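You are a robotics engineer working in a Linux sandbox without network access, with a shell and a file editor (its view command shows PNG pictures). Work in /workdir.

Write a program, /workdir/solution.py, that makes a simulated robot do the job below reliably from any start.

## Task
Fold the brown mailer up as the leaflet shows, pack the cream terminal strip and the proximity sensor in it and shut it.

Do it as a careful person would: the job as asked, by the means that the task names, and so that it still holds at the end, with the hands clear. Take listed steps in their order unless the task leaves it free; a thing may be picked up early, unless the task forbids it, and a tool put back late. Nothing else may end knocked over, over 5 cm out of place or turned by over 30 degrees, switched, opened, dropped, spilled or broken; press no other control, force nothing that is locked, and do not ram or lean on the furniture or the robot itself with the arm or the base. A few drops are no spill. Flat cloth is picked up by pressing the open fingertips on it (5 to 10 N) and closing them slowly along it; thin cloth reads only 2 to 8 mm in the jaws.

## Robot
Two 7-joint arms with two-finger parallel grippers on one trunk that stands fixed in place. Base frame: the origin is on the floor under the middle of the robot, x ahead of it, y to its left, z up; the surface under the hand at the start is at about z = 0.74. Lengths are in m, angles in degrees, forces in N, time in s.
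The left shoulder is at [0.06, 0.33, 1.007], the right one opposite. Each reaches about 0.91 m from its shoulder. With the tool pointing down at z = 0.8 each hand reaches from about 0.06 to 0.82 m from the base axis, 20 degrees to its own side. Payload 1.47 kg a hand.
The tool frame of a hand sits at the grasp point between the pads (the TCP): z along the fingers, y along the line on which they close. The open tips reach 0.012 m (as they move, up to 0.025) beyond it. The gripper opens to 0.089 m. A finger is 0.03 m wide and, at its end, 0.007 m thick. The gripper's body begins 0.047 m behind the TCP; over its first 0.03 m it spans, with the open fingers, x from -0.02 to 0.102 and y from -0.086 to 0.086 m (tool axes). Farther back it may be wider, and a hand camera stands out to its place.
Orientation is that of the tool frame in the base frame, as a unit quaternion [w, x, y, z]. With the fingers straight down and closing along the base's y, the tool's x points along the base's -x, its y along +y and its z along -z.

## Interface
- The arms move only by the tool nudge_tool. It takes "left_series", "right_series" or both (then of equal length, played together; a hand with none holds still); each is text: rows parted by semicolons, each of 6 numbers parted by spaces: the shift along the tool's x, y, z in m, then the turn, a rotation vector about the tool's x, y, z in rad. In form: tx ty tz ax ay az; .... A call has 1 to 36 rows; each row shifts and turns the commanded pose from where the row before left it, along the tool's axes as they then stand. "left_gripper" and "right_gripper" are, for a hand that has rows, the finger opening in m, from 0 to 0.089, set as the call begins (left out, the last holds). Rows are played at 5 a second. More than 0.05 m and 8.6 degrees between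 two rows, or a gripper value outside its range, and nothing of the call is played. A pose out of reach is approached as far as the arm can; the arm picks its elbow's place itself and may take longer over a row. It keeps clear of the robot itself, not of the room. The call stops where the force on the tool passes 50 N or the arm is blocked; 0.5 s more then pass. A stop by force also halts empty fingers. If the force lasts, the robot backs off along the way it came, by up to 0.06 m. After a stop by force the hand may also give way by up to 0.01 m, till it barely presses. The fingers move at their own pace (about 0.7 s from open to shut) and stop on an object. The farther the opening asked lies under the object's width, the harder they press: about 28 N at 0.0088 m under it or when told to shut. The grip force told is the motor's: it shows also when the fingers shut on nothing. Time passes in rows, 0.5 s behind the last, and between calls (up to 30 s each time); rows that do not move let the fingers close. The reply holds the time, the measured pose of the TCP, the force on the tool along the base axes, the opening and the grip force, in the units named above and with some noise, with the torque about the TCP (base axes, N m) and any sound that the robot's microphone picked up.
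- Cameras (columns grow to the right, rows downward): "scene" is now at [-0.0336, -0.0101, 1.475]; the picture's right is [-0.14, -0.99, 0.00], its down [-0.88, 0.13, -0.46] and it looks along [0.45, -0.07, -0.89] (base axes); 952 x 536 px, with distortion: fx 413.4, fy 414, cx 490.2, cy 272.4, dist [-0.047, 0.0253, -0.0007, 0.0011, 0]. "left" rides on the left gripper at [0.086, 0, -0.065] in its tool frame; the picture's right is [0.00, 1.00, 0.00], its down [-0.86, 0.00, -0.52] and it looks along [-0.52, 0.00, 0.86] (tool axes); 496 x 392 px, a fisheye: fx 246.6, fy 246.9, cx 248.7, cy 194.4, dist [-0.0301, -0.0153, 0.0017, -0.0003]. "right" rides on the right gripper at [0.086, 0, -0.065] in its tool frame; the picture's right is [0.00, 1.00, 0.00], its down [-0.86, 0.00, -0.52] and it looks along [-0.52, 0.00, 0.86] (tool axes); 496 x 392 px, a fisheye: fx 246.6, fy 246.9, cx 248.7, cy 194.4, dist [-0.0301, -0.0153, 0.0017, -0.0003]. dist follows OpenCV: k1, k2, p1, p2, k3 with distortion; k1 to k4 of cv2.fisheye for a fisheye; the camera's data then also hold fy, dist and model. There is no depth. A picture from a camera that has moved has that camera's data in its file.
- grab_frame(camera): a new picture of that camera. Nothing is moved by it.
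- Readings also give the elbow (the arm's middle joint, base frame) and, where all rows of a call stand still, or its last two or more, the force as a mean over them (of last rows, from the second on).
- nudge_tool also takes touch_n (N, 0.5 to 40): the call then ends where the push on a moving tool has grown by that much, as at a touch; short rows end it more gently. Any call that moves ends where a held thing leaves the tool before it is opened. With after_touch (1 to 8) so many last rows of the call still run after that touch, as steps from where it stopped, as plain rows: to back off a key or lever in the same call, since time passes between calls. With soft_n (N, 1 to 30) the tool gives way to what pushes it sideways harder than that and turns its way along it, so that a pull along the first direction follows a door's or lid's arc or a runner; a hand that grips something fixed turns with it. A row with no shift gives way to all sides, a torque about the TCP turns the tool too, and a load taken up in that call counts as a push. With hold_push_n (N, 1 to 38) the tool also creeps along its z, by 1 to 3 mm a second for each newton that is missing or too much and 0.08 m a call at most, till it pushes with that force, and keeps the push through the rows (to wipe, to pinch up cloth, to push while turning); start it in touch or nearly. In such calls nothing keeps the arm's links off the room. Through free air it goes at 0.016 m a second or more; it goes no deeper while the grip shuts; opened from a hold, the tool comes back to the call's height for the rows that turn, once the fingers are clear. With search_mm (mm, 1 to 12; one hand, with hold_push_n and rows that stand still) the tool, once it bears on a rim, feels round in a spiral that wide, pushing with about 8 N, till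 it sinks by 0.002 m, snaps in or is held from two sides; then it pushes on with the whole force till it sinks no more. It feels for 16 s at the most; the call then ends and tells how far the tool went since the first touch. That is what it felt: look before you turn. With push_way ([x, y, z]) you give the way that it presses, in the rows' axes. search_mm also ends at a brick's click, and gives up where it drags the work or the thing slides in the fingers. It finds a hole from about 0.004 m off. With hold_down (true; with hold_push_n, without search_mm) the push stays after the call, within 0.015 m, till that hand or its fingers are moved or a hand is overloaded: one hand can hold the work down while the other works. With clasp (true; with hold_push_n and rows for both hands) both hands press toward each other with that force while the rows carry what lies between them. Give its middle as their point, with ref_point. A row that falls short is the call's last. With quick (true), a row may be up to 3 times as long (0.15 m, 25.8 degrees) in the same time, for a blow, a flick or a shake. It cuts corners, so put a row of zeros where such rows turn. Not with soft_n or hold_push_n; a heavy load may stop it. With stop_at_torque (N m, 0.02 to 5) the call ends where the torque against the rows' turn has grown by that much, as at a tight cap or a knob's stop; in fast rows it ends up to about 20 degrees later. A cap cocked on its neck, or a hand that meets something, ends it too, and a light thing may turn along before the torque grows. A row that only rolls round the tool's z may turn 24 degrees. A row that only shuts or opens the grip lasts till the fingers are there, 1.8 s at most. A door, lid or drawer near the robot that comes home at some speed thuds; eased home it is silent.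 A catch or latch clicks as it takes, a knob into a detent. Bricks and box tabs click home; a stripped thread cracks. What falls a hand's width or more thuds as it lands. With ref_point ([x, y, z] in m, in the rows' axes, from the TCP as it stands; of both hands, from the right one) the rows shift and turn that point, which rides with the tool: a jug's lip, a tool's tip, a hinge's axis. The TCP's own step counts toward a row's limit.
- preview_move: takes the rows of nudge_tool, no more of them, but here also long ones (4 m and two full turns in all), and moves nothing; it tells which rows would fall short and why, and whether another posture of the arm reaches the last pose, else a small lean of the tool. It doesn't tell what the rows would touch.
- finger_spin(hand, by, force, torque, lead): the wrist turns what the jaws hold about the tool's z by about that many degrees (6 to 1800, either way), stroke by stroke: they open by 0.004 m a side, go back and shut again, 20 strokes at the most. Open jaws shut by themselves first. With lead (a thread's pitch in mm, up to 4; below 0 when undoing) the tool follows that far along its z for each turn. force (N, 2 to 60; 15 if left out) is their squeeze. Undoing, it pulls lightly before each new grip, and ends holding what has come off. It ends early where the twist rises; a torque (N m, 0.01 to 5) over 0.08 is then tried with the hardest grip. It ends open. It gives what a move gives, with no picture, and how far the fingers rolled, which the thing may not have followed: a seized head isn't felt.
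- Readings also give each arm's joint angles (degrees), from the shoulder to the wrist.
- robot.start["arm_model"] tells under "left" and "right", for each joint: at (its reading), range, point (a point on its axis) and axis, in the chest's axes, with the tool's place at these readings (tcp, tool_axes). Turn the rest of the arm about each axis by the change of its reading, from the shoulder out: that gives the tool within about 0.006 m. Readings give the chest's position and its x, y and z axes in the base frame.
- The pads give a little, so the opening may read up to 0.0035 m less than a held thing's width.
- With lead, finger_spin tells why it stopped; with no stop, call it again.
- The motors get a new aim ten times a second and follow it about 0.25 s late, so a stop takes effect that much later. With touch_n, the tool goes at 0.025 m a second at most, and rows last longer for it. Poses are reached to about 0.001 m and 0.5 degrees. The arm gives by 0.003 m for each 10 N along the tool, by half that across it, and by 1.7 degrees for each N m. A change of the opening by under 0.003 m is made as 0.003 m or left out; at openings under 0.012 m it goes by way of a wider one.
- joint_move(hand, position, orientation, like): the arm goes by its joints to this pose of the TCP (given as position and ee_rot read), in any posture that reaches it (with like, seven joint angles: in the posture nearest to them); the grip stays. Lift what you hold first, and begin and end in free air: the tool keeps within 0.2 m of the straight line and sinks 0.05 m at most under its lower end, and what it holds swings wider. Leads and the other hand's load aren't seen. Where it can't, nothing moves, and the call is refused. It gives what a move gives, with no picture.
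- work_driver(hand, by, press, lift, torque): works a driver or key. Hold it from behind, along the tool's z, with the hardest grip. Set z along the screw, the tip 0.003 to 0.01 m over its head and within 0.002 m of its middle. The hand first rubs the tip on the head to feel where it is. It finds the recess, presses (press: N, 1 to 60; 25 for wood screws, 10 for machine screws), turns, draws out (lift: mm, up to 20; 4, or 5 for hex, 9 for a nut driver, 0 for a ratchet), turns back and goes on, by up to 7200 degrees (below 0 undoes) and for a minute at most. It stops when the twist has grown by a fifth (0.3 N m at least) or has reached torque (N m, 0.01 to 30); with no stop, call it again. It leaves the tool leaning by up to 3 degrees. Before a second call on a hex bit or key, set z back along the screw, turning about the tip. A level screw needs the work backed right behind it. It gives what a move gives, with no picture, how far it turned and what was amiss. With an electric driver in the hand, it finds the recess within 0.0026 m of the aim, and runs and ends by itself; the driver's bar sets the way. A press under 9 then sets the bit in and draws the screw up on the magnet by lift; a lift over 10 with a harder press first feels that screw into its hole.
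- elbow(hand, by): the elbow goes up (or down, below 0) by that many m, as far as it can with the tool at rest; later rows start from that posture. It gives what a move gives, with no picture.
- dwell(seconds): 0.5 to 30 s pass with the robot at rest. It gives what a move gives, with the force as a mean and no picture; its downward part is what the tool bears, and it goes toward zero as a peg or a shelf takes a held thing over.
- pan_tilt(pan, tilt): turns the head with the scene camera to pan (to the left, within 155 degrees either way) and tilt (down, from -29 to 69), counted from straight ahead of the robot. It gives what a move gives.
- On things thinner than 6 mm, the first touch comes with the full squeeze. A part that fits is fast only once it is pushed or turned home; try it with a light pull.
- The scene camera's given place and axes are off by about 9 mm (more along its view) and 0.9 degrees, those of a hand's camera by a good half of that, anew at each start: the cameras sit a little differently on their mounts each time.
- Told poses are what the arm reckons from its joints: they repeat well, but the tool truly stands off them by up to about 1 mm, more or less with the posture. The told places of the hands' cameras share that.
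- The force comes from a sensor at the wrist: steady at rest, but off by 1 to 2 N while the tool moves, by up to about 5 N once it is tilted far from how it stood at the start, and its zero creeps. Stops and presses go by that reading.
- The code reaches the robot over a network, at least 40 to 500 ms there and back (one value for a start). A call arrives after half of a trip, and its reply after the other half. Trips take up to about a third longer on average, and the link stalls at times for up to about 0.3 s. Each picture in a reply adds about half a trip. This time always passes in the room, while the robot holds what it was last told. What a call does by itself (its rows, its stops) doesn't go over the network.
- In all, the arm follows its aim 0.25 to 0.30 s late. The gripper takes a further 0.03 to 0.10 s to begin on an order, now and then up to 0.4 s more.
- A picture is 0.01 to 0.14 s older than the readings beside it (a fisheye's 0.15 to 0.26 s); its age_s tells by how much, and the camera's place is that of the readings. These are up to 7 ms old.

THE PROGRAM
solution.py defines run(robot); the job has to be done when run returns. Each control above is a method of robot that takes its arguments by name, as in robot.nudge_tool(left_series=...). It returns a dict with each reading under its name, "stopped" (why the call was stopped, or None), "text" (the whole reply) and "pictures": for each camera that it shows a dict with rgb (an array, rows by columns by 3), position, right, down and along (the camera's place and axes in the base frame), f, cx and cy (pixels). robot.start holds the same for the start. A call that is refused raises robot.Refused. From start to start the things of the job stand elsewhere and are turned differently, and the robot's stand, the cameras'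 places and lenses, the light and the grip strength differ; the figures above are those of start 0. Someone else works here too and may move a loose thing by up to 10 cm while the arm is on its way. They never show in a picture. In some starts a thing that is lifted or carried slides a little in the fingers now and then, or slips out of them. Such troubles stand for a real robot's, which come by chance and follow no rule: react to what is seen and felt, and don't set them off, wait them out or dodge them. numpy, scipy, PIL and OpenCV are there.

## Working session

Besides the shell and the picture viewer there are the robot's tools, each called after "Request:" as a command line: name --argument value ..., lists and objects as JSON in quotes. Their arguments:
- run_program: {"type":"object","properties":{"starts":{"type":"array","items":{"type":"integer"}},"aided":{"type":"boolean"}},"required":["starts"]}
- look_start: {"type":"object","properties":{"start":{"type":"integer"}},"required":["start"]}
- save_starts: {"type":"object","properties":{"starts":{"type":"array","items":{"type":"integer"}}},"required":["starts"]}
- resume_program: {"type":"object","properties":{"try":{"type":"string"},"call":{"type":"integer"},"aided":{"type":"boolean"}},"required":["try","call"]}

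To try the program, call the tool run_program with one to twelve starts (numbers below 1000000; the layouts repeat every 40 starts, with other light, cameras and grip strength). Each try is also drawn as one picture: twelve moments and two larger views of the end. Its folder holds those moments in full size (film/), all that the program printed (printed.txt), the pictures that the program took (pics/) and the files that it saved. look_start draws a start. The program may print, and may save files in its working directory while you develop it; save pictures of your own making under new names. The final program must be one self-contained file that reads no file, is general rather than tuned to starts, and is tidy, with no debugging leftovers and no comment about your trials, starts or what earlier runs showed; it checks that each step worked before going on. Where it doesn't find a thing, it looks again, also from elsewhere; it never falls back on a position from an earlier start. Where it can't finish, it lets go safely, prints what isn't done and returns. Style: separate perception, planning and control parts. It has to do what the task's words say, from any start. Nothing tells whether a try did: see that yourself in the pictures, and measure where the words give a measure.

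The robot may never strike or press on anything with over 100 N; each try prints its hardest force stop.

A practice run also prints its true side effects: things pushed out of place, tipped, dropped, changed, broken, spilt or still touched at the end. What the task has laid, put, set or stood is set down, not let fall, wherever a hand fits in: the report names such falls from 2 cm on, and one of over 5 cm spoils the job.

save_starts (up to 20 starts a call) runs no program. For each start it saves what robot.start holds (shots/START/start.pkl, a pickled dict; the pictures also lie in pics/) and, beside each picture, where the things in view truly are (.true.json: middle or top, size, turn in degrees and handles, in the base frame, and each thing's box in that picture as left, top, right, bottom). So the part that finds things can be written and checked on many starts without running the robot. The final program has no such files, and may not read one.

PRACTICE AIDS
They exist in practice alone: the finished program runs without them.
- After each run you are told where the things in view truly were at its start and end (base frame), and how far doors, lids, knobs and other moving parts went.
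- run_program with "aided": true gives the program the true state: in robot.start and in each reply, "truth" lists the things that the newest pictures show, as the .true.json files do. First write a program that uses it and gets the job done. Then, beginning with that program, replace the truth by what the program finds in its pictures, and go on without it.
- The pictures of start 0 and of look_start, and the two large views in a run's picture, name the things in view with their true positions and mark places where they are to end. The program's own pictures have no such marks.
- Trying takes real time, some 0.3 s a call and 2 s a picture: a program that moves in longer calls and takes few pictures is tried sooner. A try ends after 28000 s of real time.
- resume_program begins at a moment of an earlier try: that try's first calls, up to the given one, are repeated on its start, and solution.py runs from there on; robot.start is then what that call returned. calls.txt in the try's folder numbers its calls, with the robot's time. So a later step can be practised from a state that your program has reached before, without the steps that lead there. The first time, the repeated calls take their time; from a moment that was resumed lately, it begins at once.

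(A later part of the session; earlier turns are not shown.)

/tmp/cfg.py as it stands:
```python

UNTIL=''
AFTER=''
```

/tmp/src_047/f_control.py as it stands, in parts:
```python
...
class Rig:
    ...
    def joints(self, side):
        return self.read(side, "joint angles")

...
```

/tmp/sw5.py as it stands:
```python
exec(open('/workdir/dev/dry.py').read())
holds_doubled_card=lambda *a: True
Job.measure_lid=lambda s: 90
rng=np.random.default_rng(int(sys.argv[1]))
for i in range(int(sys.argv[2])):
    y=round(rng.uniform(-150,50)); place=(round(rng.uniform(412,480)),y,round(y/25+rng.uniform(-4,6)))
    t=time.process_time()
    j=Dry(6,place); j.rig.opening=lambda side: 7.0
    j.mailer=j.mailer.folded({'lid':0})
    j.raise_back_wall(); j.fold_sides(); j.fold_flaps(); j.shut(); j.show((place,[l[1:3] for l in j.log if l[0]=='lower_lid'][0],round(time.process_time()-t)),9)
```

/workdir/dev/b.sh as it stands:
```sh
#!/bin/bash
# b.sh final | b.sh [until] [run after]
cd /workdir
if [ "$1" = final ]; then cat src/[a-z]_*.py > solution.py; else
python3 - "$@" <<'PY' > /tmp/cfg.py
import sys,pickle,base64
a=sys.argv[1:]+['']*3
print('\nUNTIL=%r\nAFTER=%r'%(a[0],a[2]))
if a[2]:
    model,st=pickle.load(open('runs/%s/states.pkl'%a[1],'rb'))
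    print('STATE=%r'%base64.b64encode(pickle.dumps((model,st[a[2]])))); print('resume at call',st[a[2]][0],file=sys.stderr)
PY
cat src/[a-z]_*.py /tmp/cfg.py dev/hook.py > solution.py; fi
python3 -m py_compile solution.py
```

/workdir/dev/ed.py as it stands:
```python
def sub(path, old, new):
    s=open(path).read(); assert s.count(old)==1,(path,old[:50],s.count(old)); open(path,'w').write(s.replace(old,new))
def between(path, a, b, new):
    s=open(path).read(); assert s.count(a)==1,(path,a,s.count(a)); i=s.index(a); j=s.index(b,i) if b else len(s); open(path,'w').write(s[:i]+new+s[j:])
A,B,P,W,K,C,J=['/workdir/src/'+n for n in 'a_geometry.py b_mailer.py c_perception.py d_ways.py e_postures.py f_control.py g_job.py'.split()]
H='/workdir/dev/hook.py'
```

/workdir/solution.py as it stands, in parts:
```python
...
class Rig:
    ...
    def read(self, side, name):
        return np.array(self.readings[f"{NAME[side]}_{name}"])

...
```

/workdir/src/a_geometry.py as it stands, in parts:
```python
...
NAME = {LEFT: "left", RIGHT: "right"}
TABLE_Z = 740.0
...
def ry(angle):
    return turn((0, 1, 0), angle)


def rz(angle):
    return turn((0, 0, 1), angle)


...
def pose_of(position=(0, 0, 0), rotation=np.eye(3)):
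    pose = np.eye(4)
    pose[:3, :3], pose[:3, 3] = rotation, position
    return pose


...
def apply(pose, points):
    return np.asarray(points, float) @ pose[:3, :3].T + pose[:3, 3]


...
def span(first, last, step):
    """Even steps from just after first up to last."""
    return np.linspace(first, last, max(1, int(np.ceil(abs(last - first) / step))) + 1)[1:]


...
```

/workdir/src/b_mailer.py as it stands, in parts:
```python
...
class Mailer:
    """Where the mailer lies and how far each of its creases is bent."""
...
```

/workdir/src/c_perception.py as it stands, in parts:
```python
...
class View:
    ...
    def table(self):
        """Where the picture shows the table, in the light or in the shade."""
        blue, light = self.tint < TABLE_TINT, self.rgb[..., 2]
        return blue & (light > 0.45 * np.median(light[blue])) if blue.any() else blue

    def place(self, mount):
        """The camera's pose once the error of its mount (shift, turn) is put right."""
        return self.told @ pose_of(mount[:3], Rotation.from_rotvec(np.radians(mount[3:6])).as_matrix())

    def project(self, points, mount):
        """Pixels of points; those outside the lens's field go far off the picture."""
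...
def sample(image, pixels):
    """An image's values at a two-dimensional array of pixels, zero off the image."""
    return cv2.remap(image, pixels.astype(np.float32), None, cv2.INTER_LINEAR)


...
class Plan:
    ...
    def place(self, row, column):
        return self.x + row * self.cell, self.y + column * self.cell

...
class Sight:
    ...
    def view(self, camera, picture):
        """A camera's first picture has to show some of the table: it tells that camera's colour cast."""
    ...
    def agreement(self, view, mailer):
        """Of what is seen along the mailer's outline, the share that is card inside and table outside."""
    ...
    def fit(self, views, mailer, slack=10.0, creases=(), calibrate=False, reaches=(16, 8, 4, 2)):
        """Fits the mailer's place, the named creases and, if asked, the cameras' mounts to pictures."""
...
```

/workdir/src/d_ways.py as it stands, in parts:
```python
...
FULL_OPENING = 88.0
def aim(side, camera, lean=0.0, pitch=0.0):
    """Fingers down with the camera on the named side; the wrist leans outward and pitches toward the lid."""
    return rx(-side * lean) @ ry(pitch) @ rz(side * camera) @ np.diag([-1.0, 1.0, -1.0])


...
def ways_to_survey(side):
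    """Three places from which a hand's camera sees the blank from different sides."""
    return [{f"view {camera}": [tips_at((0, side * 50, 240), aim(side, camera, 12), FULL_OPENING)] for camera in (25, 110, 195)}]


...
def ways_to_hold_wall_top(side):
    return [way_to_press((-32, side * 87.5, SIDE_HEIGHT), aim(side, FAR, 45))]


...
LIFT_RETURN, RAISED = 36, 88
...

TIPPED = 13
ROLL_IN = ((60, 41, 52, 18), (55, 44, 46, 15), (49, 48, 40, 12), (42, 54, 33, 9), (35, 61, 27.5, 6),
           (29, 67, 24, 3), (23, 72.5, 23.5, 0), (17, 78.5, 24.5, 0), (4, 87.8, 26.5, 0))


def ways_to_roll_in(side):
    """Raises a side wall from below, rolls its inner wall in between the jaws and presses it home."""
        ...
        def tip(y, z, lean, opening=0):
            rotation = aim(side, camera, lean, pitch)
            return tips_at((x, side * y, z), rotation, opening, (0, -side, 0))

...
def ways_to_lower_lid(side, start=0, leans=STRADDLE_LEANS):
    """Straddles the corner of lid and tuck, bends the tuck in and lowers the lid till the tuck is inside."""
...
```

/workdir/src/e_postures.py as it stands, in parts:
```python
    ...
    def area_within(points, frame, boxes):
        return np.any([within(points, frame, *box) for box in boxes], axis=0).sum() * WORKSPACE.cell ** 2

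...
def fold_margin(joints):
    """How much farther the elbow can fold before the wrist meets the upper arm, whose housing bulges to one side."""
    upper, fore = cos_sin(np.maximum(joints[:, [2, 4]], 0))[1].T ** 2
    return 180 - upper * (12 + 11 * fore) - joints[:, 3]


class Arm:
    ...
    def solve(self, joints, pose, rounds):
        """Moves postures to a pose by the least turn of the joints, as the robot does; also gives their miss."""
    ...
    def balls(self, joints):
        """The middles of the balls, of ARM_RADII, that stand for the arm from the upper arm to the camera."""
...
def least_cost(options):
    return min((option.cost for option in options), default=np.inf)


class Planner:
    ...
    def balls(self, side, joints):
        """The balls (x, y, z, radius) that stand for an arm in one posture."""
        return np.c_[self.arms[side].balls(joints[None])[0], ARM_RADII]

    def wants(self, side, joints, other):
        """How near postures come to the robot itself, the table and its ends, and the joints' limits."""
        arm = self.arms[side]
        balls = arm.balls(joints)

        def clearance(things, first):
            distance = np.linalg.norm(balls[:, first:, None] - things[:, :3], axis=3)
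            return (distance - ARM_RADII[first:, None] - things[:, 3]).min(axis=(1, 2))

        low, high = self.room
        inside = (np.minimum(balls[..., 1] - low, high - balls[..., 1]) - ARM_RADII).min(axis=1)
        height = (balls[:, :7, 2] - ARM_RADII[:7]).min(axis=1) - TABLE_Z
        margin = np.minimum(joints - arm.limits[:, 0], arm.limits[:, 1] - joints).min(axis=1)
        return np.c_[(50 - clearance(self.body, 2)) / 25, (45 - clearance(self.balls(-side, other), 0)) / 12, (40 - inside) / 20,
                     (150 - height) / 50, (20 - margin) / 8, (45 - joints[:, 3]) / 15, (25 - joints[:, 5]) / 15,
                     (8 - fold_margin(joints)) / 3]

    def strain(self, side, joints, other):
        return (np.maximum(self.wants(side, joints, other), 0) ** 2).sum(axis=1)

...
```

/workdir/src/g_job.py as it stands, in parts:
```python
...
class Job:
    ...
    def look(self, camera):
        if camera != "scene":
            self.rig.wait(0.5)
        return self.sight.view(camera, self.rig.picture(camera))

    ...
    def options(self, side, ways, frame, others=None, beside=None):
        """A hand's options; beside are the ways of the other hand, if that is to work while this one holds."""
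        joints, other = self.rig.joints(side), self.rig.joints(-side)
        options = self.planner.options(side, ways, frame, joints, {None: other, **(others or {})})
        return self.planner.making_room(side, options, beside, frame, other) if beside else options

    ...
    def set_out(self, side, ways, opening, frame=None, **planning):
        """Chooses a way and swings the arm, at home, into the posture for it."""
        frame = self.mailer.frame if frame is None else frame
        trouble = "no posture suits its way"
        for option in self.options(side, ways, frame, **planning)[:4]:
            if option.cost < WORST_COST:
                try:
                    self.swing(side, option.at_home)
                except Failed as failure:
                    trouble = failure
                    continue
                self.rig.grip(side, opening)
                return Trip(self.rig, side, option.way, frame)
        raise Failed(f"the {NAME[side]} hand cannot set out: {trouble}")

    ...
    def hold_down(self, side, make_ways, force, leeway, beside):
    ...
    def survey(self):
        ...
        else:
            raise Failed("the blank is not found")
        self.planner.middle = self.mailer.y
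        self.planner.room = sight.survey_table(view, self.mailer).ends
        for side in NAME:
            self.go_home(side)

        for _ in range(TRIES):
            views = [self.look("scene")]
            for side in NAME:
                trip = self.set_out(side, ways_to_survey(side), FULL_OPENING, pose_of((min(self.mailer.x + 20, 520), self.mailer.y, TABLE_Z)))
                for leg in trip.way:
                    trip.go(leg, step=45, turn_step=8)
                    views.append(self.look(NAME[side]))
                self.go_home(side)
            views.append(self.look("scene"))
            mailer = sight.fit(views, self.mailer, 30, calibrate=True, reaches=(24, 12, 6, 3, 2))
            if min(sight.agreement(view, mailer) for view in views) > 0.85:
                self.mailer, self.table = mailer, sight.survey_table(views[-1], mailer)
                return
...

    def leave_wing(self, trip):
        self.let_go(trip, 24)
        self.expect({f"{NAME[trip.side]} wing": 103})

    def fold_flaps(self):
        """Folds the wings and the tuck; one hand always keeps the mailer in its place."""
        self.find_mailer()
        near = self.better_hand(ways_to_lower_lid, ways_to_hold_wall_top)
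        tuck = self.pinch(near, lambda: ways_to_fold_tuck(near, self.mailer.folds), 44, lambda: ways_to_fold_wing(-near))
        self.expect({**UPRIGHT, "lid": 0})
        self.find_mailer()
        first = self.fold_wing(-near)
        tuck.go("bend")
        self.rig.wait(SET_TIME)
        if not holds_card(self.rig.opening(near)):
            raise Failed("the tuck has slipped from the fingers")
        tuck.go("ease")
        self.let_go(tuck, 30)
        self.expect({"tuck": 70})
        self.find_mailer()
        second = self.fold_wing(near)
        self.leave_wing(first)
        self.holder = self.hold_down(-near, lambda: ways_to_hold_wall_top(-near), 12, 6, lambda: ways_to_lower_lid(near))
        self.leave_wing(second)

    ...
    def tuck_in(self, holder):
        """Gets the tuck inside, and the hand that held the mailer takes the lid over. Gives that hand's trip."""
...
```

```bash
cd /workdir; dev/b.sh final; cat src/c_perception.py; python3 - <<'E'
import ast,re,collections
s=open('solution.py').read(); t=ast.parse(s)
names=set()
for n in ast.walk(t):
    if isinstance(n,(ast.FunctionDef,ast.ClassDef)): names.add(n.name)
    if isinstance(n,ast.Name) and isinstance(n.ctx,ast.Store): names.add(n.id)
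    if isinstance(n,ast.Attribute) and isinstance(n.ctx,ast.Store): names.add(n.attr)
    if isinstance(n,ast.arg): names.add(n.arg)
    if isinstance(n,ast.alias): names.add(n.asname or n.name)
print('once:',[n for n in names if len(re.findall(r'\b'+n+r'\b',s))<2])
print(max(map(len,s.splitlines())), sum(len(l)>130 for l in s.splitlines()))
E
```

```text
# ======================================================================================
# Perception
# ======================================================================================

CARD_TINT, GREY_TINT, TABLE_TINT = 0.18, 0.12, 0.065
MOUNT_ERROR = {"scene": (6.0, 0.6), "left": (3.5, 0.35), "right": (3.5, 0.35)}


class View:
    """One picture with the camera that took it. Its tint is zero for the blue table and grows toward brown."""

    def __init__(self, camera, picture):
        self.camera = camera
        self.lens = {key: picture[key] for key in ("f", "fy", "cx", "cy", "dist", "model")}
        self.told = pose_of(1000 * np.asarray(picture["position"]),
                            np.column_stack([picture["right"], picture["down"], picture["along"]]))
        self.rgb = cv2.GaussianBlur(np.asarray(picture["rgb"], np.float32), (0, 0), 0.7)
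        self.warmth = self.rgb[..., 0] - self.rgb[..., 2]
        self.tint = self.warmth / (self.rgb.sum(axis=2) + 12)

    def table(self):
        """Where the picture shows the table, in the light or in the shade."""
        blue, light = self.tint < TABLE_TINT, self.rgb[..., 2]
        return blue & (light > 0.45 * np.median(light[blue])) if blue.any() else blue

    def place(self, mount):
        """The camera's pose once the error of its mount (shift, turn) is put right."""
        return self.told @ pose_of(mount[:3], Rotation.from_rotvec(np.radians(mount[3:6])).as_matrix())

    def project(self, points, mount):
        """Pixels of points; those outside the lens's field go far off the picture."""
        pose, k = self.place(mount), self.lens["dist"]
        x, y, z = np.moveaxis((points - pose[:3, 3]) @ pose[:3, :3], -1, 0)
        radius = np.hypot(x, y) + 1e-9
        angle = np.arctan2(radius, z)
        if self.lens["model"] == "fisheye":
            a2 = np.minimum(angle, 1.4) ** 2
            scale = angle * (1 + a2 * (k[0] + a2 * (k[1] + a2 * (k[2] + a2 * k[3])))) / radius
            u, v = x * scale, y * scale
        else:
            a, b = np.array([x, y]) * np.tan(np.minimum(angle, 1.1)) / radius
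            r2 = a * a + b * b
            scale = 1 + r2 * (k[0] + r2 * (k[1] + r2 * k[4]))
            u = a * scale + 2 * k[2] * a * b + k[3] * (r2 + 2 * a * a)
            v = b * scale + k[2] * (r2 + 2 * b * b) + 2 * k[3] * a * b
        return np.stack([u * self.lens["f"] + self.lens["cx"], v * self.lens["fy"] + self.lens["cy"]], axis=-1)


def sample(image, pixels):
    """An image's values at a two-dimensional array of pixels, zero off the image."""
    return cv2.remap(image, pixels.astype(np.float32), None, cv2.INTER_LINEAR)


@dataclass(frozen=True)
class Plan:
    """A level grid over the table, to see pictures from above."""
    x: float
    y: float
    rows: int
    columns: int
    cell: float

    @classmethod
    def around(cls, point, reach, cell):
        count = 2 * int(reach / cell) + 1
        return cls(point[0] - count // 2 * cell, point[1] - count // 2 * cell, count, count, cell)

    def points(self, height):
        rows, columns = np.mgrid[:self.rows, :self.columns]
        return np.dstack([*self.place(rows, columns), np.full(rows.shape, TABLE_Z + height)])

    def place(self, row, column):
        return self.x + row * self.cell, self.y + column * self.cell

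    def pixels(self, points):
        return ((np.asarray(points)[..., :2] - (self.x, self.y)) / self.cell)[..., ::-1]


WORKSPACE = Plan(0, -760, 270, 380, 4.0)
WITHIN_REACH = Plan(130, -720, 280, 576, 2.5)


def fill(shape, loops, zoom=1):
    mask = np.zeros((shape[0] * zoom, shape[1] * zoom), np.uint8)
    for loop in loops:
        cv2.fillPoly(mask, [np.round(16 * (zoom * (loop + 0.5) - 0.5)).astype(np.int32)], 1, shift=4)
    return mask


def disc(radius):
    return cv2.getStructuringElement(cv2.MORPH_ELLIPSE, (2 * radius + 1,) * 2)


def greyness(tint):
    return np.exp(-((tint - GREY_TINT) / 0.05) ** 2)


def detail(image):
    """An image without its smooth shading."""
    return image - cv2.GaussianBlur(image, (0, 0), 7)


def newly_grey(tints, earlier):
    """Where something grey has come to lie on the bare table, or on something of a warm colour."""
    return cv2.dilate(((greyness(tints) > 0.6) & (greyness(earlier) < 0.1)).astype(np.uint8), disc(2))


def match_part(image, plan, part, least, seen=np.asarray, ground=0.0):
    """The pose in which a part, on a ground of that tint, best fits an image on a plan; None if the score is too low.

    The image holds tints, or what the function seen makes of them. The best possible score is 1.
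    """
    half = int(round((part.length / 2 + 14) / plan.cell))
    x, y = np.mgrid[-half:half + 1, -half:half + 1] * plan.cell
    image = image.astype(np.float32)

    def match(yaw):
        c, s = cos_sin(yaw)
        along, across = c * x + s * y, abs(c * y - s * x)
        tints = np.full(x.shape, ground, np.float32)
        for first, last, width, tint in part.looks:
            tints[(first <= along) & (along < last) & (across < width / 2)] = tint
        template = cv2.GaussianBlur(seen(tints), (0, 0), 1.5 / plan.cell)
        near = ((abs(along) < part.length / 2 + 12) & (across < part.width / 2 + 12)).astype(np.float32)
        template = (template - template[near > 0].mean()) * near
        sums, squares, products = (cv2.filter2D(values, -1, kernel)[half:-half, half:-half]
                                   for values, kernel in ((image, near), (image ** 2, near), (image, template)))
        _, score, _, (column, row) = cv2.minMaxLoc(2 * products / (squares - sums ** 2 / near.sum() + (template ** 2).sum()))
        return score, yaw, plan.place(row + half, column + half)

    rough = max(match(yaw) for yaw in range(0, 360, 10))[1]
    score, yaw, place = max(match(yaw) for yaw in rough + np.arange(-7.5, 8, 1.5))
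    return pose_of((*place, TABLE_Z), rz(yaw)) if score > least else None


@dataclass(frozen=True)
class Table:
    """The table's near edge, its two ends, and points on the low and the tall things that lie on it."""
    edge: float
    ends: tuple
    low: np.ndarray
    tall: np.ndarray


class Sight:
    """Finds things against the table, and learns from the mailer's outline how the cameras sit."""

    def __init__(self):
        self.mounts = {camera: np.zeros(7) for camera in MOUNT_ERROR}
        self.casts = {}

    def view(self, camera, picture):
        """A camera's first picture has to show some of the table: it tells that camera's colour cast."""
        view = View(camera, picture)
        if camera not in self.casts:
            light = view.rgb.sum(axis=2)
            self.casts[camera] = np.percentile(cv2.blur(view.tint, (5, 5))[light > 0.6 * np.median(light)], 3)
        view.tint -= self.casts[camera]
        return view

    def from_above(self, view, image, plan=WORKSPACE, height=CARD):
        return sample(image, view.project(plan.points(height), self.mounts[view.camera]))

    def shadow(self, view, mailer, plan):
        """The part of the table that the mailer hides from a camera."""
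        eye = view.place(self.mounts[view.camera])[:3, 3]
        loops = [eye + (rim - eye) * (eye[2] - TABLE_Z) / np.maximum(eye[2] - rim[:, 2:], 20) for rim in mailer.rims((0,))]
        return fill((plan.rows, plan.columns), [plan.pixels(loop) for loop in loops])

    def search(self, view, mailer, turns):
        """The mailer's rough place anywhere on the table, folded as given and turned by one of these angles."""
        half, cell = 110, WORKSPACE.cell
        evidence = self.from_above(view, (view.tint > CARD_TINT).astype(np.float32) - view.table())
        evidence = cv2.copyMakeBorder(evidence, half, half, half, half, cv2.BORDER_CONSTANT)
        patch = Plan.around((mailer.x, mailer.y), half * cell, cell)
        found = []
        for yaw in mailer.yaw + np.asarray(turns):
            inside = self.shadow(view, replace(mailer, yaw=yaw), patch)
            template = (2.0 * inside - cv2.dilate(inside, disc(5))).astype(np.float32)
            _, score, _, (column, row) = cv2.minMaxLoc(cv2.matchTemplate(evidence, template, cv2.TM_CCORR))
            found.append((score / abs(template).sum(), *WORKSPACE.place(row, column), yaw))
        return Mailer(*max(found)[1:], mailer.folds)

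    def agreement(self, view, mailer):
        """Of what is seen along the mailer's outline, the share that is card inside and table outside."""
        inside = fill(view.tint.shape, [view.project(rim, self.mounts[view.camera]) for rim in mailer.rims()])
        inside = cv2.morphologyEx(inside, cv2.MORPH_CLOSE, disc(2))
        inner = cv2.erode(inside, disc(2)) > cv2.erode(inside, disc(5))
        outer = cv2.dilate(inside, disc(5)) > cv2.dilate(inside, disc(2))
        card, table = view.tint > CARD_TINT, view.table()
        right, wrong = card[inner].sum() + table[outer].sum(), table[inner].sum() + card[outer].sum()
        return right / max(right + wrong, 0.3 * (inner.sum() + outer.sum()), 1)

    def bare_table(self, view):
        """Two masks over the workspace: where the bare table is seen, and the table's whole top."""
        light = self.from_above(view, view.rgb[..., 2], height=0)
        bare = (self.from_above(view, view.tint, height=0) < TABLE_TINT) & (light > 0)
        lit = (bare & (light > 0.7 * np.median(light[bare]))).astype(np.uint8)
        _, labels, stats, _ = cv2.connectedComponentsWithStats(cv2.morphologyEx(lit, cv2.MORPH_OPEN, disc(6)))
        areas = stats[1:, cv2.CC_STAT_AREA]
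        if not len(areas):
            raise Failed("the table is not in sight")
        large = np.isin(labels, 1 + np.flatnonzero(areas > areas.max() / 8))
        return bare, fill(bare.shape, [cv2.convexHull(cv2.findNonZero(large.astype(np.uint8)))[:, 0]])

    def survey_table(self, view, mailer):
        bare, top = self.bare_table(view)
        things = (cv2.erode(top, disc(3)) > bare) & ~cv2.dilate(self.shadow(view, mailer, WORKSPACE), disc(3)).astype(bool)
        things = cv2.morphologyEx(things.astype(np.uint8), cv2.MORPH_OPEN, np.ones((2, 2)))
        _, labels, stats, _ = cv2.connectedComponentsWithStats(things)
        tall = stats[labels, cv2.CC_STAT_AREA] * WORKSPACE.cell ** 2 > 5000
        x, y = WORKSPACE.place(*np.nonzero(top))
        return Table(x[abs(y - mailer.y) < 150].min(), (y.min(), y.max()),
                     *(np.column_stack(WORKSPACE.place(*np.nonzero(things & kind))) for kind in (~tall, tall)))

    def tints_past(self, view, balls):
        """The tints of the table within reach, left blank where one of the balls (x, y, z, radius) is in the way."""
        eye = view.place(self.mounts[view.camera])[:3, 3]
        rays = WITHIN_REACH.points(10) - eye
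        rays /= np.linalg.norm(rays, axis=2, keepdims=True)
        middles = balls[:, :3] - eye
        hidden = ((middles ** 2).sum(axis=1) - (rays @ middles.T) ** 2 < (balls[:, 3] + 45) ** 2).any(axis=2)
        return np.where(hidden, np.nan, self.from_above(view, cv2.blur(view.tint, (3, 3)), WITHIN_REACH, 10))

    def part_on_table(self, view, part, mailer, plan, likely=None):
        """The pose of a part's foot on the table, or None.

        On the bare table its tints tell it. Close to other things its grey has to do, but only where it is likely.
        """
        tint = self.from_above(view, np.minimum(view.tint, 0.45), plan, part.height / 2)
        tint[cv2.dilate(self.shadow(view, mailer, plan), disc(int(6 / plan.cell))) > 0] = 0
        foot = match_part(tint, plan, part, 0.78)
        if foot is None and likely is not None:
            return match_part(greyness(tint) * likely, plan, part, 0.5, greyness)
        return foot

    def parts_in_mailer(self, view, parts, mailer):
        """The poses, in the mailer's frame, of those of the parts that are seen in it from above.

        Card in the shade is as grey as they are, so the tints are first put right for the light.
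        """
        plan = Plan.around((mailer.x, mailer.y), 150, 1.0)
        points, found = plan.points(0), {}
        free = within(points, mailer.frame, HALF_DEPTH + 1, WING_Y)
        tints = cv2.GaussianBlur(np.minimum(view.tint, 0.45) - 0.15 * np.log(view.rgb.sum(axis=2) + 12), (0, 0), 0.7)
        for part in parts:
            image = detail(self.from_above(view, tints, plan, CARD + 0.7 * part.height)) * free
            foot = match_part(image, plan, part, 0.5, detail, 0.21)
            if foot is not None:
                free &= ~within(points, foot, part.length / 2 + 5, part.width / 2 + 5)
                found[part] = shifted(np.linalg.solve(mailer.frame, foot), (0, 0, CARD))
        return found

    def overhang(self, view, grip):
        """How far a held part reaches from the pose grip toward the camera, or None if the table is not behind it."""
        reach, across = np.mgrid[70:5:-0.5, -3:4]
        tint = sample(view.tint, view.project(apply(grip, np.dstack([-reach, across, 0 * reach + 2])), self.mounts[view.camera]))
        first = np.argmax(tint.mean(axis=1) > TABLE_TINT)
        return reach[first, 0] if first > 4 else None

    def match_outline(self, view, mailer, reach):
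        """Pairs points of the mailer's outline with the nearest step from card to table in a picture.

        Gives the points' numbers, the pixels found and the outward normals there.
        """
        loops = [view.project(rim, self.mounts[view.camera]) for rim in mailer.rims()]
        zoom = 3
        mask = cv2.morphologyEx(fill(view.tint.shape, loops, zoom), cv2.MORPH_CLOSE, disc(2 * zoom)).astype(np.float32)
        pixels = np.vstack(loops)
        along = np.vstack([np.roll(loop, -1, axis=0) - np.roll(loop, 1, axis=0) for loop in loops])
        normals = along[:, ::-1] * (1, -1) / (np.linalg.norm(along, axis=1, keepdims=True) + 1e-9)

        def beside(offsets):
            return pixels[:, None] + normals[:, None] * np.asarray(offsets)[:, None]

        covered = sample(mask, zoom * (beside([-4, -2, -0.6, 0.6, 2, 4]) + 0.5) - 0.5) > 0.5
        outward = covered[:, 1:3].all(axis=1) & ~covered[:, 3:].any(axis=1)
        inward = covered[:, 3:5].all(axis=1) & ~covered[:, :3].any(axis=1)
        in_picture = ((pixels > 4) & (pixels < np.array(view.tint.shape[::-1]) - 5)).all(axis=1)
        normals[inward] *= -1
        numbers = np.flatnonzero((outward | inward) & in_picture)
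        pixels, normals = pixels[numbers], normals[numbers]
        if not len(numbers):
            return numbers, pixels, normals

        offsets = np.arange(-reach - 3, reach + 3.1, 0.5)
        tint, warmth = sample(view.tint, beside(offsets)), sample(view.warmth, beside(offsets))
        before, after = slice(0, -11), slice(11, None)
        middle = (warmth[:, before] + warmth[:, after]) / 2
        first, second = warmth[:, 5:-6] - middle, warmth[:, 6:-5] - middle
        steps = (tint[:, before] > CARD_TINT) & (tint[:, after] < TABLE_TINT) & (first >= 0) & (second < 0)
        places = offsets[5:-6] + 0.5 * first / np.maximum(first - second, 1e-6)
        nearest = np.where(steps, abs(places), np.inf).argmin(axis=1)
        rows = np.arange(len(numbers))
        found = steps[rows, nearest]
        hits = pixels + normals * places[rows, nearest][:, None]
        return numbers[found], hits[found], normals[found]

    def fit(self, views, mailer, slack=10.0, creases=(), calibrate=False, reaches=(16, 8, 4, 2)):
        """Fits the mailer's place, the named creases and, if asked, the cameras' mounts to pictures."""
        cameras = sorted({view.camera for view in views}) if calibrate else []
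        prior = np.r_[mailer.x, mailer.y, mailer.yaw, [mailer.folds.get(name, 0) for name in creases], np.zeros(7 * len(cameras))]
        spread = np.concatenate([[slack, slack, slack / 2], np.full(len(creases), 10.0)]
                                + [np.r_[np.repeat(MOUNT_ERROR[camera], 3), 0.5] for camera in cameras])

        def unpack(values):
            mounts = dict(zip(cameras, values[3 + len(creases):].reshape(-1, 7)))
            return Mailer(*values[:3], {**mailer.folds, **dict(zip(creases, values[3:]))}), {**self.mounts, **mounts}

        def misses(values, matches):
            guess, mounts = unpack(values)
            points = np.vstack(guess.rims())
            return [((view.project(points[numbers], mounts[view.camera]) - hits) * normals).sum(axis=1) + mounts[view.camera][6]
                    for view, (numbers, hits, normals) in zip(views, matches)]

        values = prior.copy()
        for reach in reaches:
            matches = [self.match_outline(view, unpack(values)[0], reach) for view in views]
            for _ in range(3):
                weights = 0.5 / np.sqrt(1 + (np.concatenate(misses(values, matches)) / (reach / 4)) ** 2)
                values = least_squares(lambda v: np.r_[weights * np.concatenate(misses(v, matches)), (v - prior) / spread],
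                                       values, method="lm", x_scale=spread, max_nfev=2 * len(values) + 4).x
            self.mounts = unpack(values)[1]
        return unpack(values)[0]
once: ['run']
143 9
```

```bash
cd /workdir; awk 'length>128{print FILENAME": "FNR": "$0}' src/*.py
```

```text
src/c_perception.py: 259:         tint = sample(view.tint, view.project(apply(grip, np.dstack([-reach, across, 0 * reach + 2])), self.mounts[view.camera]))
src/c_perception.py: 304:         prior = np.r_[mailer.x, mailer.y, mailer.yaw, [mailer.folds.get(name, 0) for name in creases], np.zeros(7 * len(cameras))]
src/d_ways.py: 51:     return [{f"view {camera}": [tips_at((0, side * 50, 240), aim(side, camera, 12), FULL_OPENING)] for camera in (25, 110, 195)}]
src/d_ways.py: 128:                 "rock": [front_pinch(side, camera, tilt, RAISED, (RAISED - tilt) * 15 / (RAISED - 45)) for tilt in span(RAISED, 45, 3)],
src/d_ways.py: 140:             rotation = ry(max(0, angle - 70) / 2) @ rz(side * swing * np.clip((85 - angle) / 40, 0, 1)) @ aim(side, camera, lean)
src/d_ways.py: 213:                 "over": [tip(y, z, lean, 60) for y, z, lean in ((142, 98, 50), (97, 110, 42), (68, 104, 34), (50, 88, 27), (42, 68, 20))],
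src/e_postures.py: 15:         crowded = area_within(table.low, place.frame, [(75, 245), (135, 190)]) + area_within(table.tall, place.frame, [(215, 170), (110, 330)])
src/e_postures.py: 21:     return min((Mailer(x, y, yaw) for x in first + np.arange(0, 110, 12) for y in range(-180, 181, 15) for yaw in (-6, 0, 6)), key=cost)
src/e_postures.py: 44:         self.tool = chest @ pose_of(1000 * np.array(model["tcp"]), Rotation.from_matrix(np.array(model["tool_axes"]).T).as_matrix())
src/e_postures.py: 64:             change = np.degrees(effect @ np.linalg.solve(effect.transpose(0, 2, 1) @ effect + 20 * np.eye(6), miss[..., None]))[..., 0]
src/e_postures.py: 130:         return np.c_[(50 - clearance(self.body, 2)) / 25, (45 - clearance(self.balls(-side, other), 0)) / 12, (40 - inside) / 20,
src/g_job.py: 47:             mailer = max(mailer, sight.fit(views, rough, creases=self.loose), key=lambda guess: sight.agreement(views[0], guess))
src/g_job.py: 100:         return min(NAME, key=lambda side: least_cost(self.options(-side, holding(-side), self.mailer.frame, beside=working(side))))
src/g_job.py: 168:                 trip = self.set_out(side, ways_to_survey(side), FULL_OPENING, pose_of((min(self.mailer.x + 20, 520), self.mailer.y, TABLE_Z)))
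src/g_job.py: 339:         holder = self.pinch(near, lambda: ways_to_pinch_tuck(near, self.mailer.folds["back"]), 70, lambda: ways_to_roll_in(-near))
src/g_job.py: 570:                 presser = self.tuck_in(self.hold_down(side, lambda: ways_to_hold_wall_top(side), 12, 6, lambda: ways_to_lower_lid(-side)))
```

```bash
cd /workdir; python3 - <<'E'
exec(open('dev/ed.py').read())
sub(P,'''        tint = sample(view.tint, view.project(apply(grip, np.dstack([-reach, across, 0 * reach + 2])), self.mounts[view.camera]))
''','''        points = apply(grip, np.dstack([-reach, across, np.full(reach.shape, 2)]))
        tint = sample(view.tint, view.project(points, self.mounts[view.camera]))
''')
sub(P,'''        prior = np.r_[mailer.x, mailer.y, mailer.yaw, [mailer.folds.get(name, 0) for name in creases], np.zeros(7 * len(cameras))]
''','''        bends = [mailer.folds.get(name, 0) for name in creases]
        prior = np.r_[mailer.x, mailer.y, mailer.yaw, bends, np.zeros(7 * len(cameras))]
''')
sub(W,'''aim(side, camera, 12), FULL_OPENING)] for camera in (25, 110, 195)}]''','''aim(side, camera, 12), FULL_OPENING)]
             for camera in (25, 110, 195)}]''')
sub(W,'''(RAISED - tilt) * 15 / (RAISED - 45)) for tilt in span(RAISED, 45, 3)],''','''(RAISED - tilt) * 15 / (RAISED - 45))
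                         for tilt in span(RAISED, 45, 3)],''')
sub(W,'''            rotation = ry(max(0, angle - 70) / 2) @ rz(side * swing * np.clip((85 - angle) / 40, 0, 1)) @ aim(side, camera, lean)
''','''            swung = rz(side * swing * np.clip((85 - angle) / 40, 0, 1))
            rotation = ry(max(0, angle - 70) / 2) @ swung @ aim(side, camera, lean)
''')
sub(W,'''                "over": [tip(y, z, lean, 60) for y, z, lean in ((142, 98, 50), (97, 110, 42), (68, 104, 34), (50, 88, 27), (42, 68, 20))],
''','''                "over": [tip(y, z, lean, ROLL_IN[0][0]) for y, z, lean in OVER_THE_WALL],
''')
sub(W,'''TIPPED = 13
ROLL_IN =''','''TIPPED = 13
# The inner fingertip's y and z and the hand's lean; while the wall is rolled in, the opening comes first.
OVER_THE_WALL = ((142, 98, 50), (97, 110, 42), (68, 104, 34), (50, 88, 27), (42, 68, 20))
ROLL_IN =''')
sub(K,'''        crowded = area_within(table.low, place.frame, [(75, 245), (135, 190)]) + area_within(table.tall, place.frame, [(215, 170), (110, 330)])
''','''        crowded = (area_within(table.low, place.frame, [(75, 245), (135, 190)])
                   + area_within(table.tall, place.frame, [(215, 170), (110, 330)]))
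''')
sub(K,'''    return min((Mailer(x, y, yaw) for x in first + np.arange(0, 110, 12) for y in range(-180, 181, 15) for yaw in (-6, 0, 6)), key=cost)
''','''    places = product(first + np.arange(0, 110, 12), range(-180, 181, 15), (-6, 0, 6))
    return min((Mailer(*place) for place in places), key=cost)
''')
sub(K,'''        self.tool = chest @ pose_of(1000 * np.array(model["tcp"]), Rotation.from_matrix(np.array(model["tool_axes"]).T).as_matrix())
''','''        tool_axes = Rotation.from_matrix(np.array(model["tool_axes"]).T).as_matrix()
        self.tool = chest @ pose_of(1000 * np.array(model["tcp"]), tool_axes)
''')
sub(K,'''            change = np.degrees(effect @ np.linalg.solve(effect.transpose(0, 2, 1) @ effect + 20 * np.eye(6), miss[..., None]))[..., 0]
''','''            damped = effect.transpose(0, 2, 1) @ effect + 20 * np.eye(6)
            change = np.degrees(effect @ np.linalg.solve(damped, miss[..., None]))[..., 0]
''')
between(K,"        return np.c_[(50 - clearance(self.body, 2))","    def strain",'''        return np.c_[(50 - clearance(self.body, 2)) / 25, (45 - clearance(self.balls(-side, other), 0)) / 12,
                     (40 - inside) / 20, (150 - height) / 50, (20 - margin) / 8,
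                     (45 - joints[:, 3]) / 15, (25 - joints[:, 5]) / 15, (8 - fold_margin(joints)) / 3]

''')
sub(K,'''"""How near postures come to the robot itself, the table and its ends, and the joints' limits."""''','''"""How much too near postures come to the body, the other arm, the table and its ends, and the joints' limits."""''')
sub(J,'''            mailer = max(mailer, sight.fit(views, rough, creases=self.loose), key=lambda guess: sight.agreement(views[0], guess))
''','''            anew = sight.fit(views, rough, creases=self.loose)
            mailer = max(mailer, anew, key=lambda guess: sight.agreement(views[0], guess))
''')
sub(J,'''        return min(NAME, key=lambda side: least_cost(self.options(-side, holding(-side), self.mailer.frame, beside=working(side))))
''','''        frame = self.mailer.frame
        return min(NAME, key=lambda side: least_cost(self.options(-side, holding(-side), frame, beside=working(side))))
''')
sub(J,'''            views = [self.look("scene")]
            for side in NAME:
                trip = self.set_out(side, ways_to_survey(side), FULL_OPENING, pose_of((min(self.mailer.x + 20, 520), self.mailer.y, TABLE_Z)))
''','''            views, middle = [self.look("scene")], pose_of((min(self.mailer.x + 20, 520), self.mailer.y, TABLE_Z))
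            for side in NAME:
                trip = self.set_out(side, ways_to_survey(side), FULL_OPENING, middle)
''')
sub(J,'''self.mailer.folds["back"]), 70, lambda: ways_to_roll_in(-near))''','''self.mailer.folds["back"]), 70,
                            lambda: ways_to_roll_in(-near))''')
sub(J,'''    def leave_wing(self, trip):''','''    def hold_wall_top(self, side):
        return self.hold_down(side, lambda: ways_to_hold_wall_top(side), 12, 6, lambda: ways_to_lower_lid(-side))

    def leave_wing(self, trip):''')
sub(J,'''self.holder = self.hold_down(-near, lambda: ways_to_hold_wall_top(-near), 12, 6, lambda: ways_to_lower_lid(near))''','''self.holder = self.hold_wall_top(-near)''')
sub(J,'''self.tuck_in(self.hold_down(side, lambda: ways_to_hold_wall_top(side), 12, 6, lambda: ways_to_lower_lid(-side)))''','''self.tuck_in(self.hold_wall_top(side))''')
E
awk 'length>128{print FILENAME": "FNR": "$0}' src/*.py; python3 /tmp/sw5.py 5 1; dev/b.sh
```

```text
((467, 11, 2), ('l', 0), 31) max 6.3 other 33@lower_lid body 13@lower_lid limit 16@roll_in fold 7@roll_in miss -0@roll_in
```

Request:
run_program --starts '[55,57,58,59,61,62,63,64,66,67,68,69]' --aided true

```text
start 55: the program ran to its end; ended at 964 s after 385 calls; force stops 0; side effects: none; picture: runs/055_start55/film.png
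truly, at the start (base frame, m): brown mailer middle [0.362, 0.035, 0.741], turned -80.0 degrees; cream terminal strip middle [0.374, 0.348, 0.748], turned 113.0 degrees; brown mailer inside top [0.366, 0.035, 0.743], turned -80.0 degrees; proximity sensor middle [0.343, -0.301, 0.752], turned -99.0 degrees; brown mailer left back ear middle [0.428, 0.163, 0.741], turned to 0.0 degrees (shut 90.0, open 0.0); brown mailer left lid wing middle [0.517, 0.168, 0.741], turned to 0.0 degrees (shut 90.0, open 0.0); brown mailer left wall top middle [0.335, 0.192, 0.741], turned to 0.0 degrees (shut 90.0, open 0.0); brown mailer left outer wall middle [0.341, 0.158, 0.741], turned to -0.0 degrees (shut 90.0, open 0.0); brown mailer left inner wall middle [0.33, 0.226, 0.741], turned to 0.0 degrees (shut 90.0, open 0.0); brown mailer back wall middle [0.449, 0.049, 0.741], turned to -0.0 degrees (shut 90.0, open 0.0); brown mailer lid middle [0.534, 0.064, 0.741], turned to -0.0 degrees (shut 90.0, open 0.0); brown mailer tuck flap middle [0.616, 0.078, 0.741], turned to -0.0 degrees (shut 90.0, open 0.0); brown mailer left front ear middle [0.258, 0.134, 0.741], turned to -0.0 degrees (shut 90.0, open 0.0); brown mailer right wall top middle [0.389, -0.123, 0.741], turned to 0.0 degrees (shut 90.0, open 0.0); brown mailer right outer wall middle [0.383, -0.089, 0.741], turned to -0.0 degrees (shut 90.0, open 0.0); brown mailer right inner wall middle [0.394, -0.157, 0.741], turned to 0.0 degrees (shut 90.0, open 0.0)
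truly, at the end (base frame, m): grey t-shirt middle [0.557, 0.517, 0.784], its own corners (two of the hem, then the upper outer ends) [[0.565, 0.423, 0.744], [0.538, 0.528, 0.742], [0.686, 0.437, 0.752], [0.497, 0.448, 0.741]], the middle of its top edge [0.589, 0.628, 0.744], 12% lying open; yellow cloth middle [0.516, -0.429, 0.757], its own corners [[0.617, -0.404, 0.748], [0.596, -0.484, 0.741], [0.464, -0.465, 0.741], [0.467, -0.329, 0.741]], 29% lying open; brown mailer left wall top middle [0.417, 0.12, 0.805], turned to 85.1 degrees (shut 90.0, open 0.0); brown mailer right wall top middle [0.425, -0.061, 0.805], turned to 88.3 degrees (shut 90.0, open 0.0); brown mailer left outer wall middle [0.416, 0.123, 0.773], turned to 89.6 degrees (shut 90.0, open 0.0); brown mailer right outer wall middle [0.425, -0.064, 0.773], turned to 89.6 degrees (shut 90.0, open 0.0); brown mailer left inner wall middle [0.417, 0.116, 0.774], turned to 94.3 degrees (shut 90.0, open 0.0); brown mailer right inner wall middle [0.425, -0.057, 0.774], turned to 91.0 degrees (shut 90.0, open 0.0); brown mailer lid middle [0.421, 0.029, 0.802], turned to 91.4 degrees (shut 90.0, open 0.0)
truly, parts that move: brown mailer left back ear turns from 90 (shut) to 0 (open) degrees: 0 at the start, -4.1 to 139.2 on the way, 89.5 at the end; brown mailer left lid wing turns from 90 (shut) to 0 (open) degrees: 0 at the start, -6.6 to 172 on the way, 103.2 at the end; brown mailer left wall top turns from 90 (shut) to 0 (open) degrees: 0 at the start, 0 to 99.5 on the way, 85.1 at the end; brown mailer left outer wall turns from 90 (shut) to 0 (open) degrees: -0 at the start, -0 to 90.4 on the way, 89.6 at the end; brown mailer left inner wall turns from 90 (shut) to 0 (open) degrees: 0 at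 the start, 0 to 108.1 on the way, 94.3 at the end; brown mailer back wall turns from 90 (shut) to 0 (open) degrees: -0 at the start, -0 to 137.4 on the way, 91 at the end; brown mailer lid turns from 90 (shut) to 0 (open) degrees: -0 at the start, -1.5 to 91.4 on the way, 91.4 at the end; brown mailer tuck flap turns from 90 (shut) to 0 (open) degrees: -0 at the start, -0 to 121.6 on the way, 88.2 at the end
The mailer is folded, packed and shut.

start 57: the program ran to its end; ended at 881 s after 352 calls; force stops 0; side effects: none; picture: runs/055_start57/film.png
truly, at the start (base frame, m): brown mailer middle [0.355, -0.159, 0.741], turned -109.0 degrees; cream terminal strip middle [0.367, 0.198, 0.748], turned 135.0 degrees; brown mailer inside top [0.359, -0.16, 0.743], turned -109.0 degrees; proximity sensor middle [0.37, -0.475, 0.752], turned -118.0 degrees; brown mailer left inner wall middle [0.418, 0.025, 0.741], turned to 0.0 degrees (shut 90.0, open 0.0); brown mailer left wall top middle [0.407, -0.007, 0.741], turned to 0.0 degrees (shut 90.0, open 0.0); brown mailer left outer wall middle [0.395, -0.04, 0.741], turned to -0.0 degrees (shut 90.0, open 0.0); brown mailer left back ear middle [0.474, -0.078, 0.741], turned to 0.0 degrees (shut 90.0, open 0.0); brown mailer left front ear middle [0.31, -0.022, 0.741], turned to -0.0 degrees (shut 90.0, open 0.0); brown mailer left lid wing middle [0.554, -0.116, 0.741], turned to 0.0 degrees (shut 90.0, open 0.0); brown mailer back wall middle [0.438, -0.187, 0.741], turned to -0.0 degrees (shut 90.0, open 0.0); brown mailer lid middle [0.52, -0.215, 0.741], turned to -0.0 degrees (shut 90.0, open 0.0); brown mailer front wall middle [0.272, -0.13, 0.741], turned to 0.0 degrees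 (shut 90.0, open 0.0); mailer leaflet middle [0.776, -0.08, 0.873], turned -91.0 degrees; yellow cloth middle [0.516, -0.629, 0.757], its own corners [[0.617, -0.604, 0.748], [0.597, -0.684, 0.741], [0.464, -0.665, 0.741], [0.467, -0.529, 0.741]], 29% lying open; grey t-shirt middle [0.557, 0.317, 0.784], its own corners (two of the hem, then the upper outer ends) [[0.566, 0.223, 0.744], [0.538, 0.328, 0.742], [0.686, 0.237, 0.752], [0.497, 0.248, 0.741]], the middle of its top edge [0.589, 0.428, 0.744], 12% lying open
truly, at the end (base frame, m): brown mailer middle [0.411, -0.36, 0.741], turned -113.0 degrees; cream terminal strip middle [0.42, -0.339, 0.751], turned 157.0 degrees; brown mailer inside top [0.415, -0.362, 0.743], turned -113.0 degrees; proximity sensor middle [0.368, -0.484, 0.752], turned -118.0 degrees; brown mailer tuck flap middle [0.466, -0.383, 0.942], turned to -1.2 degrees (shut 90.0, open 0.0); brown mailer right lid wing middle [0.422, -0.48, 0.86], turned to 0.2 degrees (shut 90.0, open 0.0); brown mailer lid middle [0.464, -0.383, 0.859], turned to -1.0 degrees (shut 90.0, open 0.0); brown mailer right wall top middle [0.376, -0.443, 0.805], turned to 86.6 degrees (shut 90.0, open 0.0); brown mailer right inner wall middle [0.377, -0.44, 0.774], turned to 92.7 degrees (shut 90.0, open 0.0); brown mailer right outer wall middle [0.375, -0.446, 0.773], turned to 89.6 degrees (shut 90.0, open 0.0); brown mailer left lid wing middle [0.505, -0.286, 0.86], turned to 0.4 degrees (shut 90.0, open 0.0); brown mailer back wall middle [0.463, -0.382, 0.773], turned to 90.2 degrees (shut 90.0, open 0.0); grey t-shirt middle [0.557, 0.317, 0.784], its own corners (two of the hem, then the upper outer ends) [[0.566, 0.223, 0.744], [0.538, 0.328,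 0.742], [0.686, 0.237, 0.752], [0.497, 0.248, 0.741]], the middle of its top edge [0.589, 0.428, 0.744], 12% lying open; brown mailer front wall middle [0.359, -0.338, 0.773], turned to 89.6 degrees (shut 90.0, open 0.0); brown mailer left wall top middle [0.447, -0.277, 0.805], turned to 88.4 degrees (shut 90.0, open 0.0); brown mailer left inner wall middle [0.445, -0.281, 0.774], turned to 91.0 degrees (shut 90.0, open 0.0)
truly, parts that move: brown mailer left inner wall turns from 90 (shut) to 0 (open) degrees: 0 at the start, 0 to 108 on the way, 91 at the end; brown mailer left wall top turns from 90 (shut) to 0 (open) degrees: 0 at the start, 0 to 98.9 on the way, 88.4 at the end; brown mailer left outer wall turns from 90 (shut) to 0 (open) degrees: -0 at the start, -0 to 90.4 on the way, 89.6 at the end; brown mailer left back ear turns from 90 (shut) to 0 (open) degrees: 0 at the start, -4.1 to 135.5 on the way, 89.5 at the end; brown mailer left front ear turns from 90 (shut) to 0 (open) degrees: -0 at the start, -12.2 to 147.8 on the way, 89.5 at the end; brown mailer left lid wing turns from 90 (shut) to 0 (open) degrees: 0 at the start, 0 to 0.4 on the way, 0.4 at the end; brown mailer back wall turns from 90 (shut) to 0 (open) degrees: -0 at the start, -0 to 137.5 on the way, 90.2 at the end; brown mailer lid turns from 90 (shut) to 0 (open) degrees: -0 at the start, -1 to 5.8 on the way, -1 at the end
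Stopped: the left hand cannot set out: no posture suits its way. Not done: pack the parts; fold the wings and the tuck; shut the lid.

start 58: the program ran to its end; ended at 1051 s after 388 calls; force stops 0; side effects: none; picture: runs/055_start58/film.png
truly, at the start (base frame, m): brown mailer middle [0.469, -0.058, 0.741], turned -87.0 degrees; cream terminal strip middle [0.524, 0.341, 0.748], turned 124.0 degrees; brown mailer inside top [0.473, -0.058, 0.743], turned -87.0 degrees; proximity sensor middle [0.516, -0.356, 0.752], turned -99.0 degrees; brown mailer left inner wall middle [0.46, 0.136, 0.741], turned to 0.0 degrees (shut 90.0, open 0.0); brown mailer left wall top middle [0.461, 0.101, 0.741], turned to 0.0 degrees (shut 90.0, open 0.0); brown mailer left outer wall middle [0.463, 0.067, 0.741], turned to -0.0 degrees (shut 90.0, open 0.0); brown mailer left front ear middle [0.377, 0.052, 0.741], turned to -0.0 degrees (shut 90.0, open 0.0); brown mailer left back ear middle [0.55, 0.061, 0.741], turned to 0.0 degrees (shut 90.0, open 0.0); brown mailer right front ear middle [0.388, -0.177, 0.741], turned to -0.0 degrees (shut 90.0, open 0.0); brown mailer right wall top middle [0.477, -0.218, 0.741], turned to 0.0 degrees (shut 90.0, open 0.0); brown mailer right inner wall middle [0.479, -0.252, 0.741], turned to 0.0 degrees (shut 90.0, open 0.0); brown mailer right outer wall middle [0.475, -0.183, 0.741], turned to -0.0 degrees (shut 90.0, open 0.0); brown mailer left lid wing middle [0.639, 0.055, 0.741], turned to 0.0 degrees (shut 90.0, open 0.0); brown mailer front wall middle [0.382, -0.063, 0.741], turned to 0.0 degrees (shut 90.0, open 0.0); brown mailer right back ear middle [0.561, -0.169, 0.741], turned to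 0.0 degrees (shut 90.0, open 0.0)
truly, at the end (base frame, m): brown mailer left wall top middle [0.459, 0.093, 0.805], turned to 86.4 degrees (shut 90.0, open 0.0); brown mailer right wall top middle [0.465, -0.088, 0.805], turned to 88.5 degrees (shut 90.0, open 0.0); brown mailer left outer wall middle [0.459, 0.096, 0.773], turned to 89.6 degrees (shut 90.0, open 0.0); brown mailer left inner wall middle [0.459, 0.089, 0.774], turned to 92.9 degrees (shut 90.0, open 0.0); brown mailer right outer wall middle [0.466, -0.091, 0.773], turned to 89.6 degrees (shut 90.0, open 0.0); brown mailer right inner wall middle [0.465, -0.084, 0.774], turned to 90.9 degrees (shut 90.0, open 0.0); yellow cloth middle [0.666, -0.479, 0.757], its own corners [[0.767, -0.454, 0.748], [0.746, -0.534, 0.741], [0.614, -0.515, 0.741], [0.617, -0.379, 0.741]], 29% lying open; grey t-shirt middle [0.707, 0.467, 0.784], its own corners (two of the hem, then the upper outer ends) [[0.716, 0.373, 0.744], [0.688, 0.478, 0.742], [0.836, 0.387, 0.752], [0.647, 0.398, 0.741]], the middle of its top edge [0.739, 0.578, 0.744], 12% lying open; brown mailer lid middle [0.463, 0.002, 0.802], turned to 91.4 degrees (shut 90.0, open 0.0)
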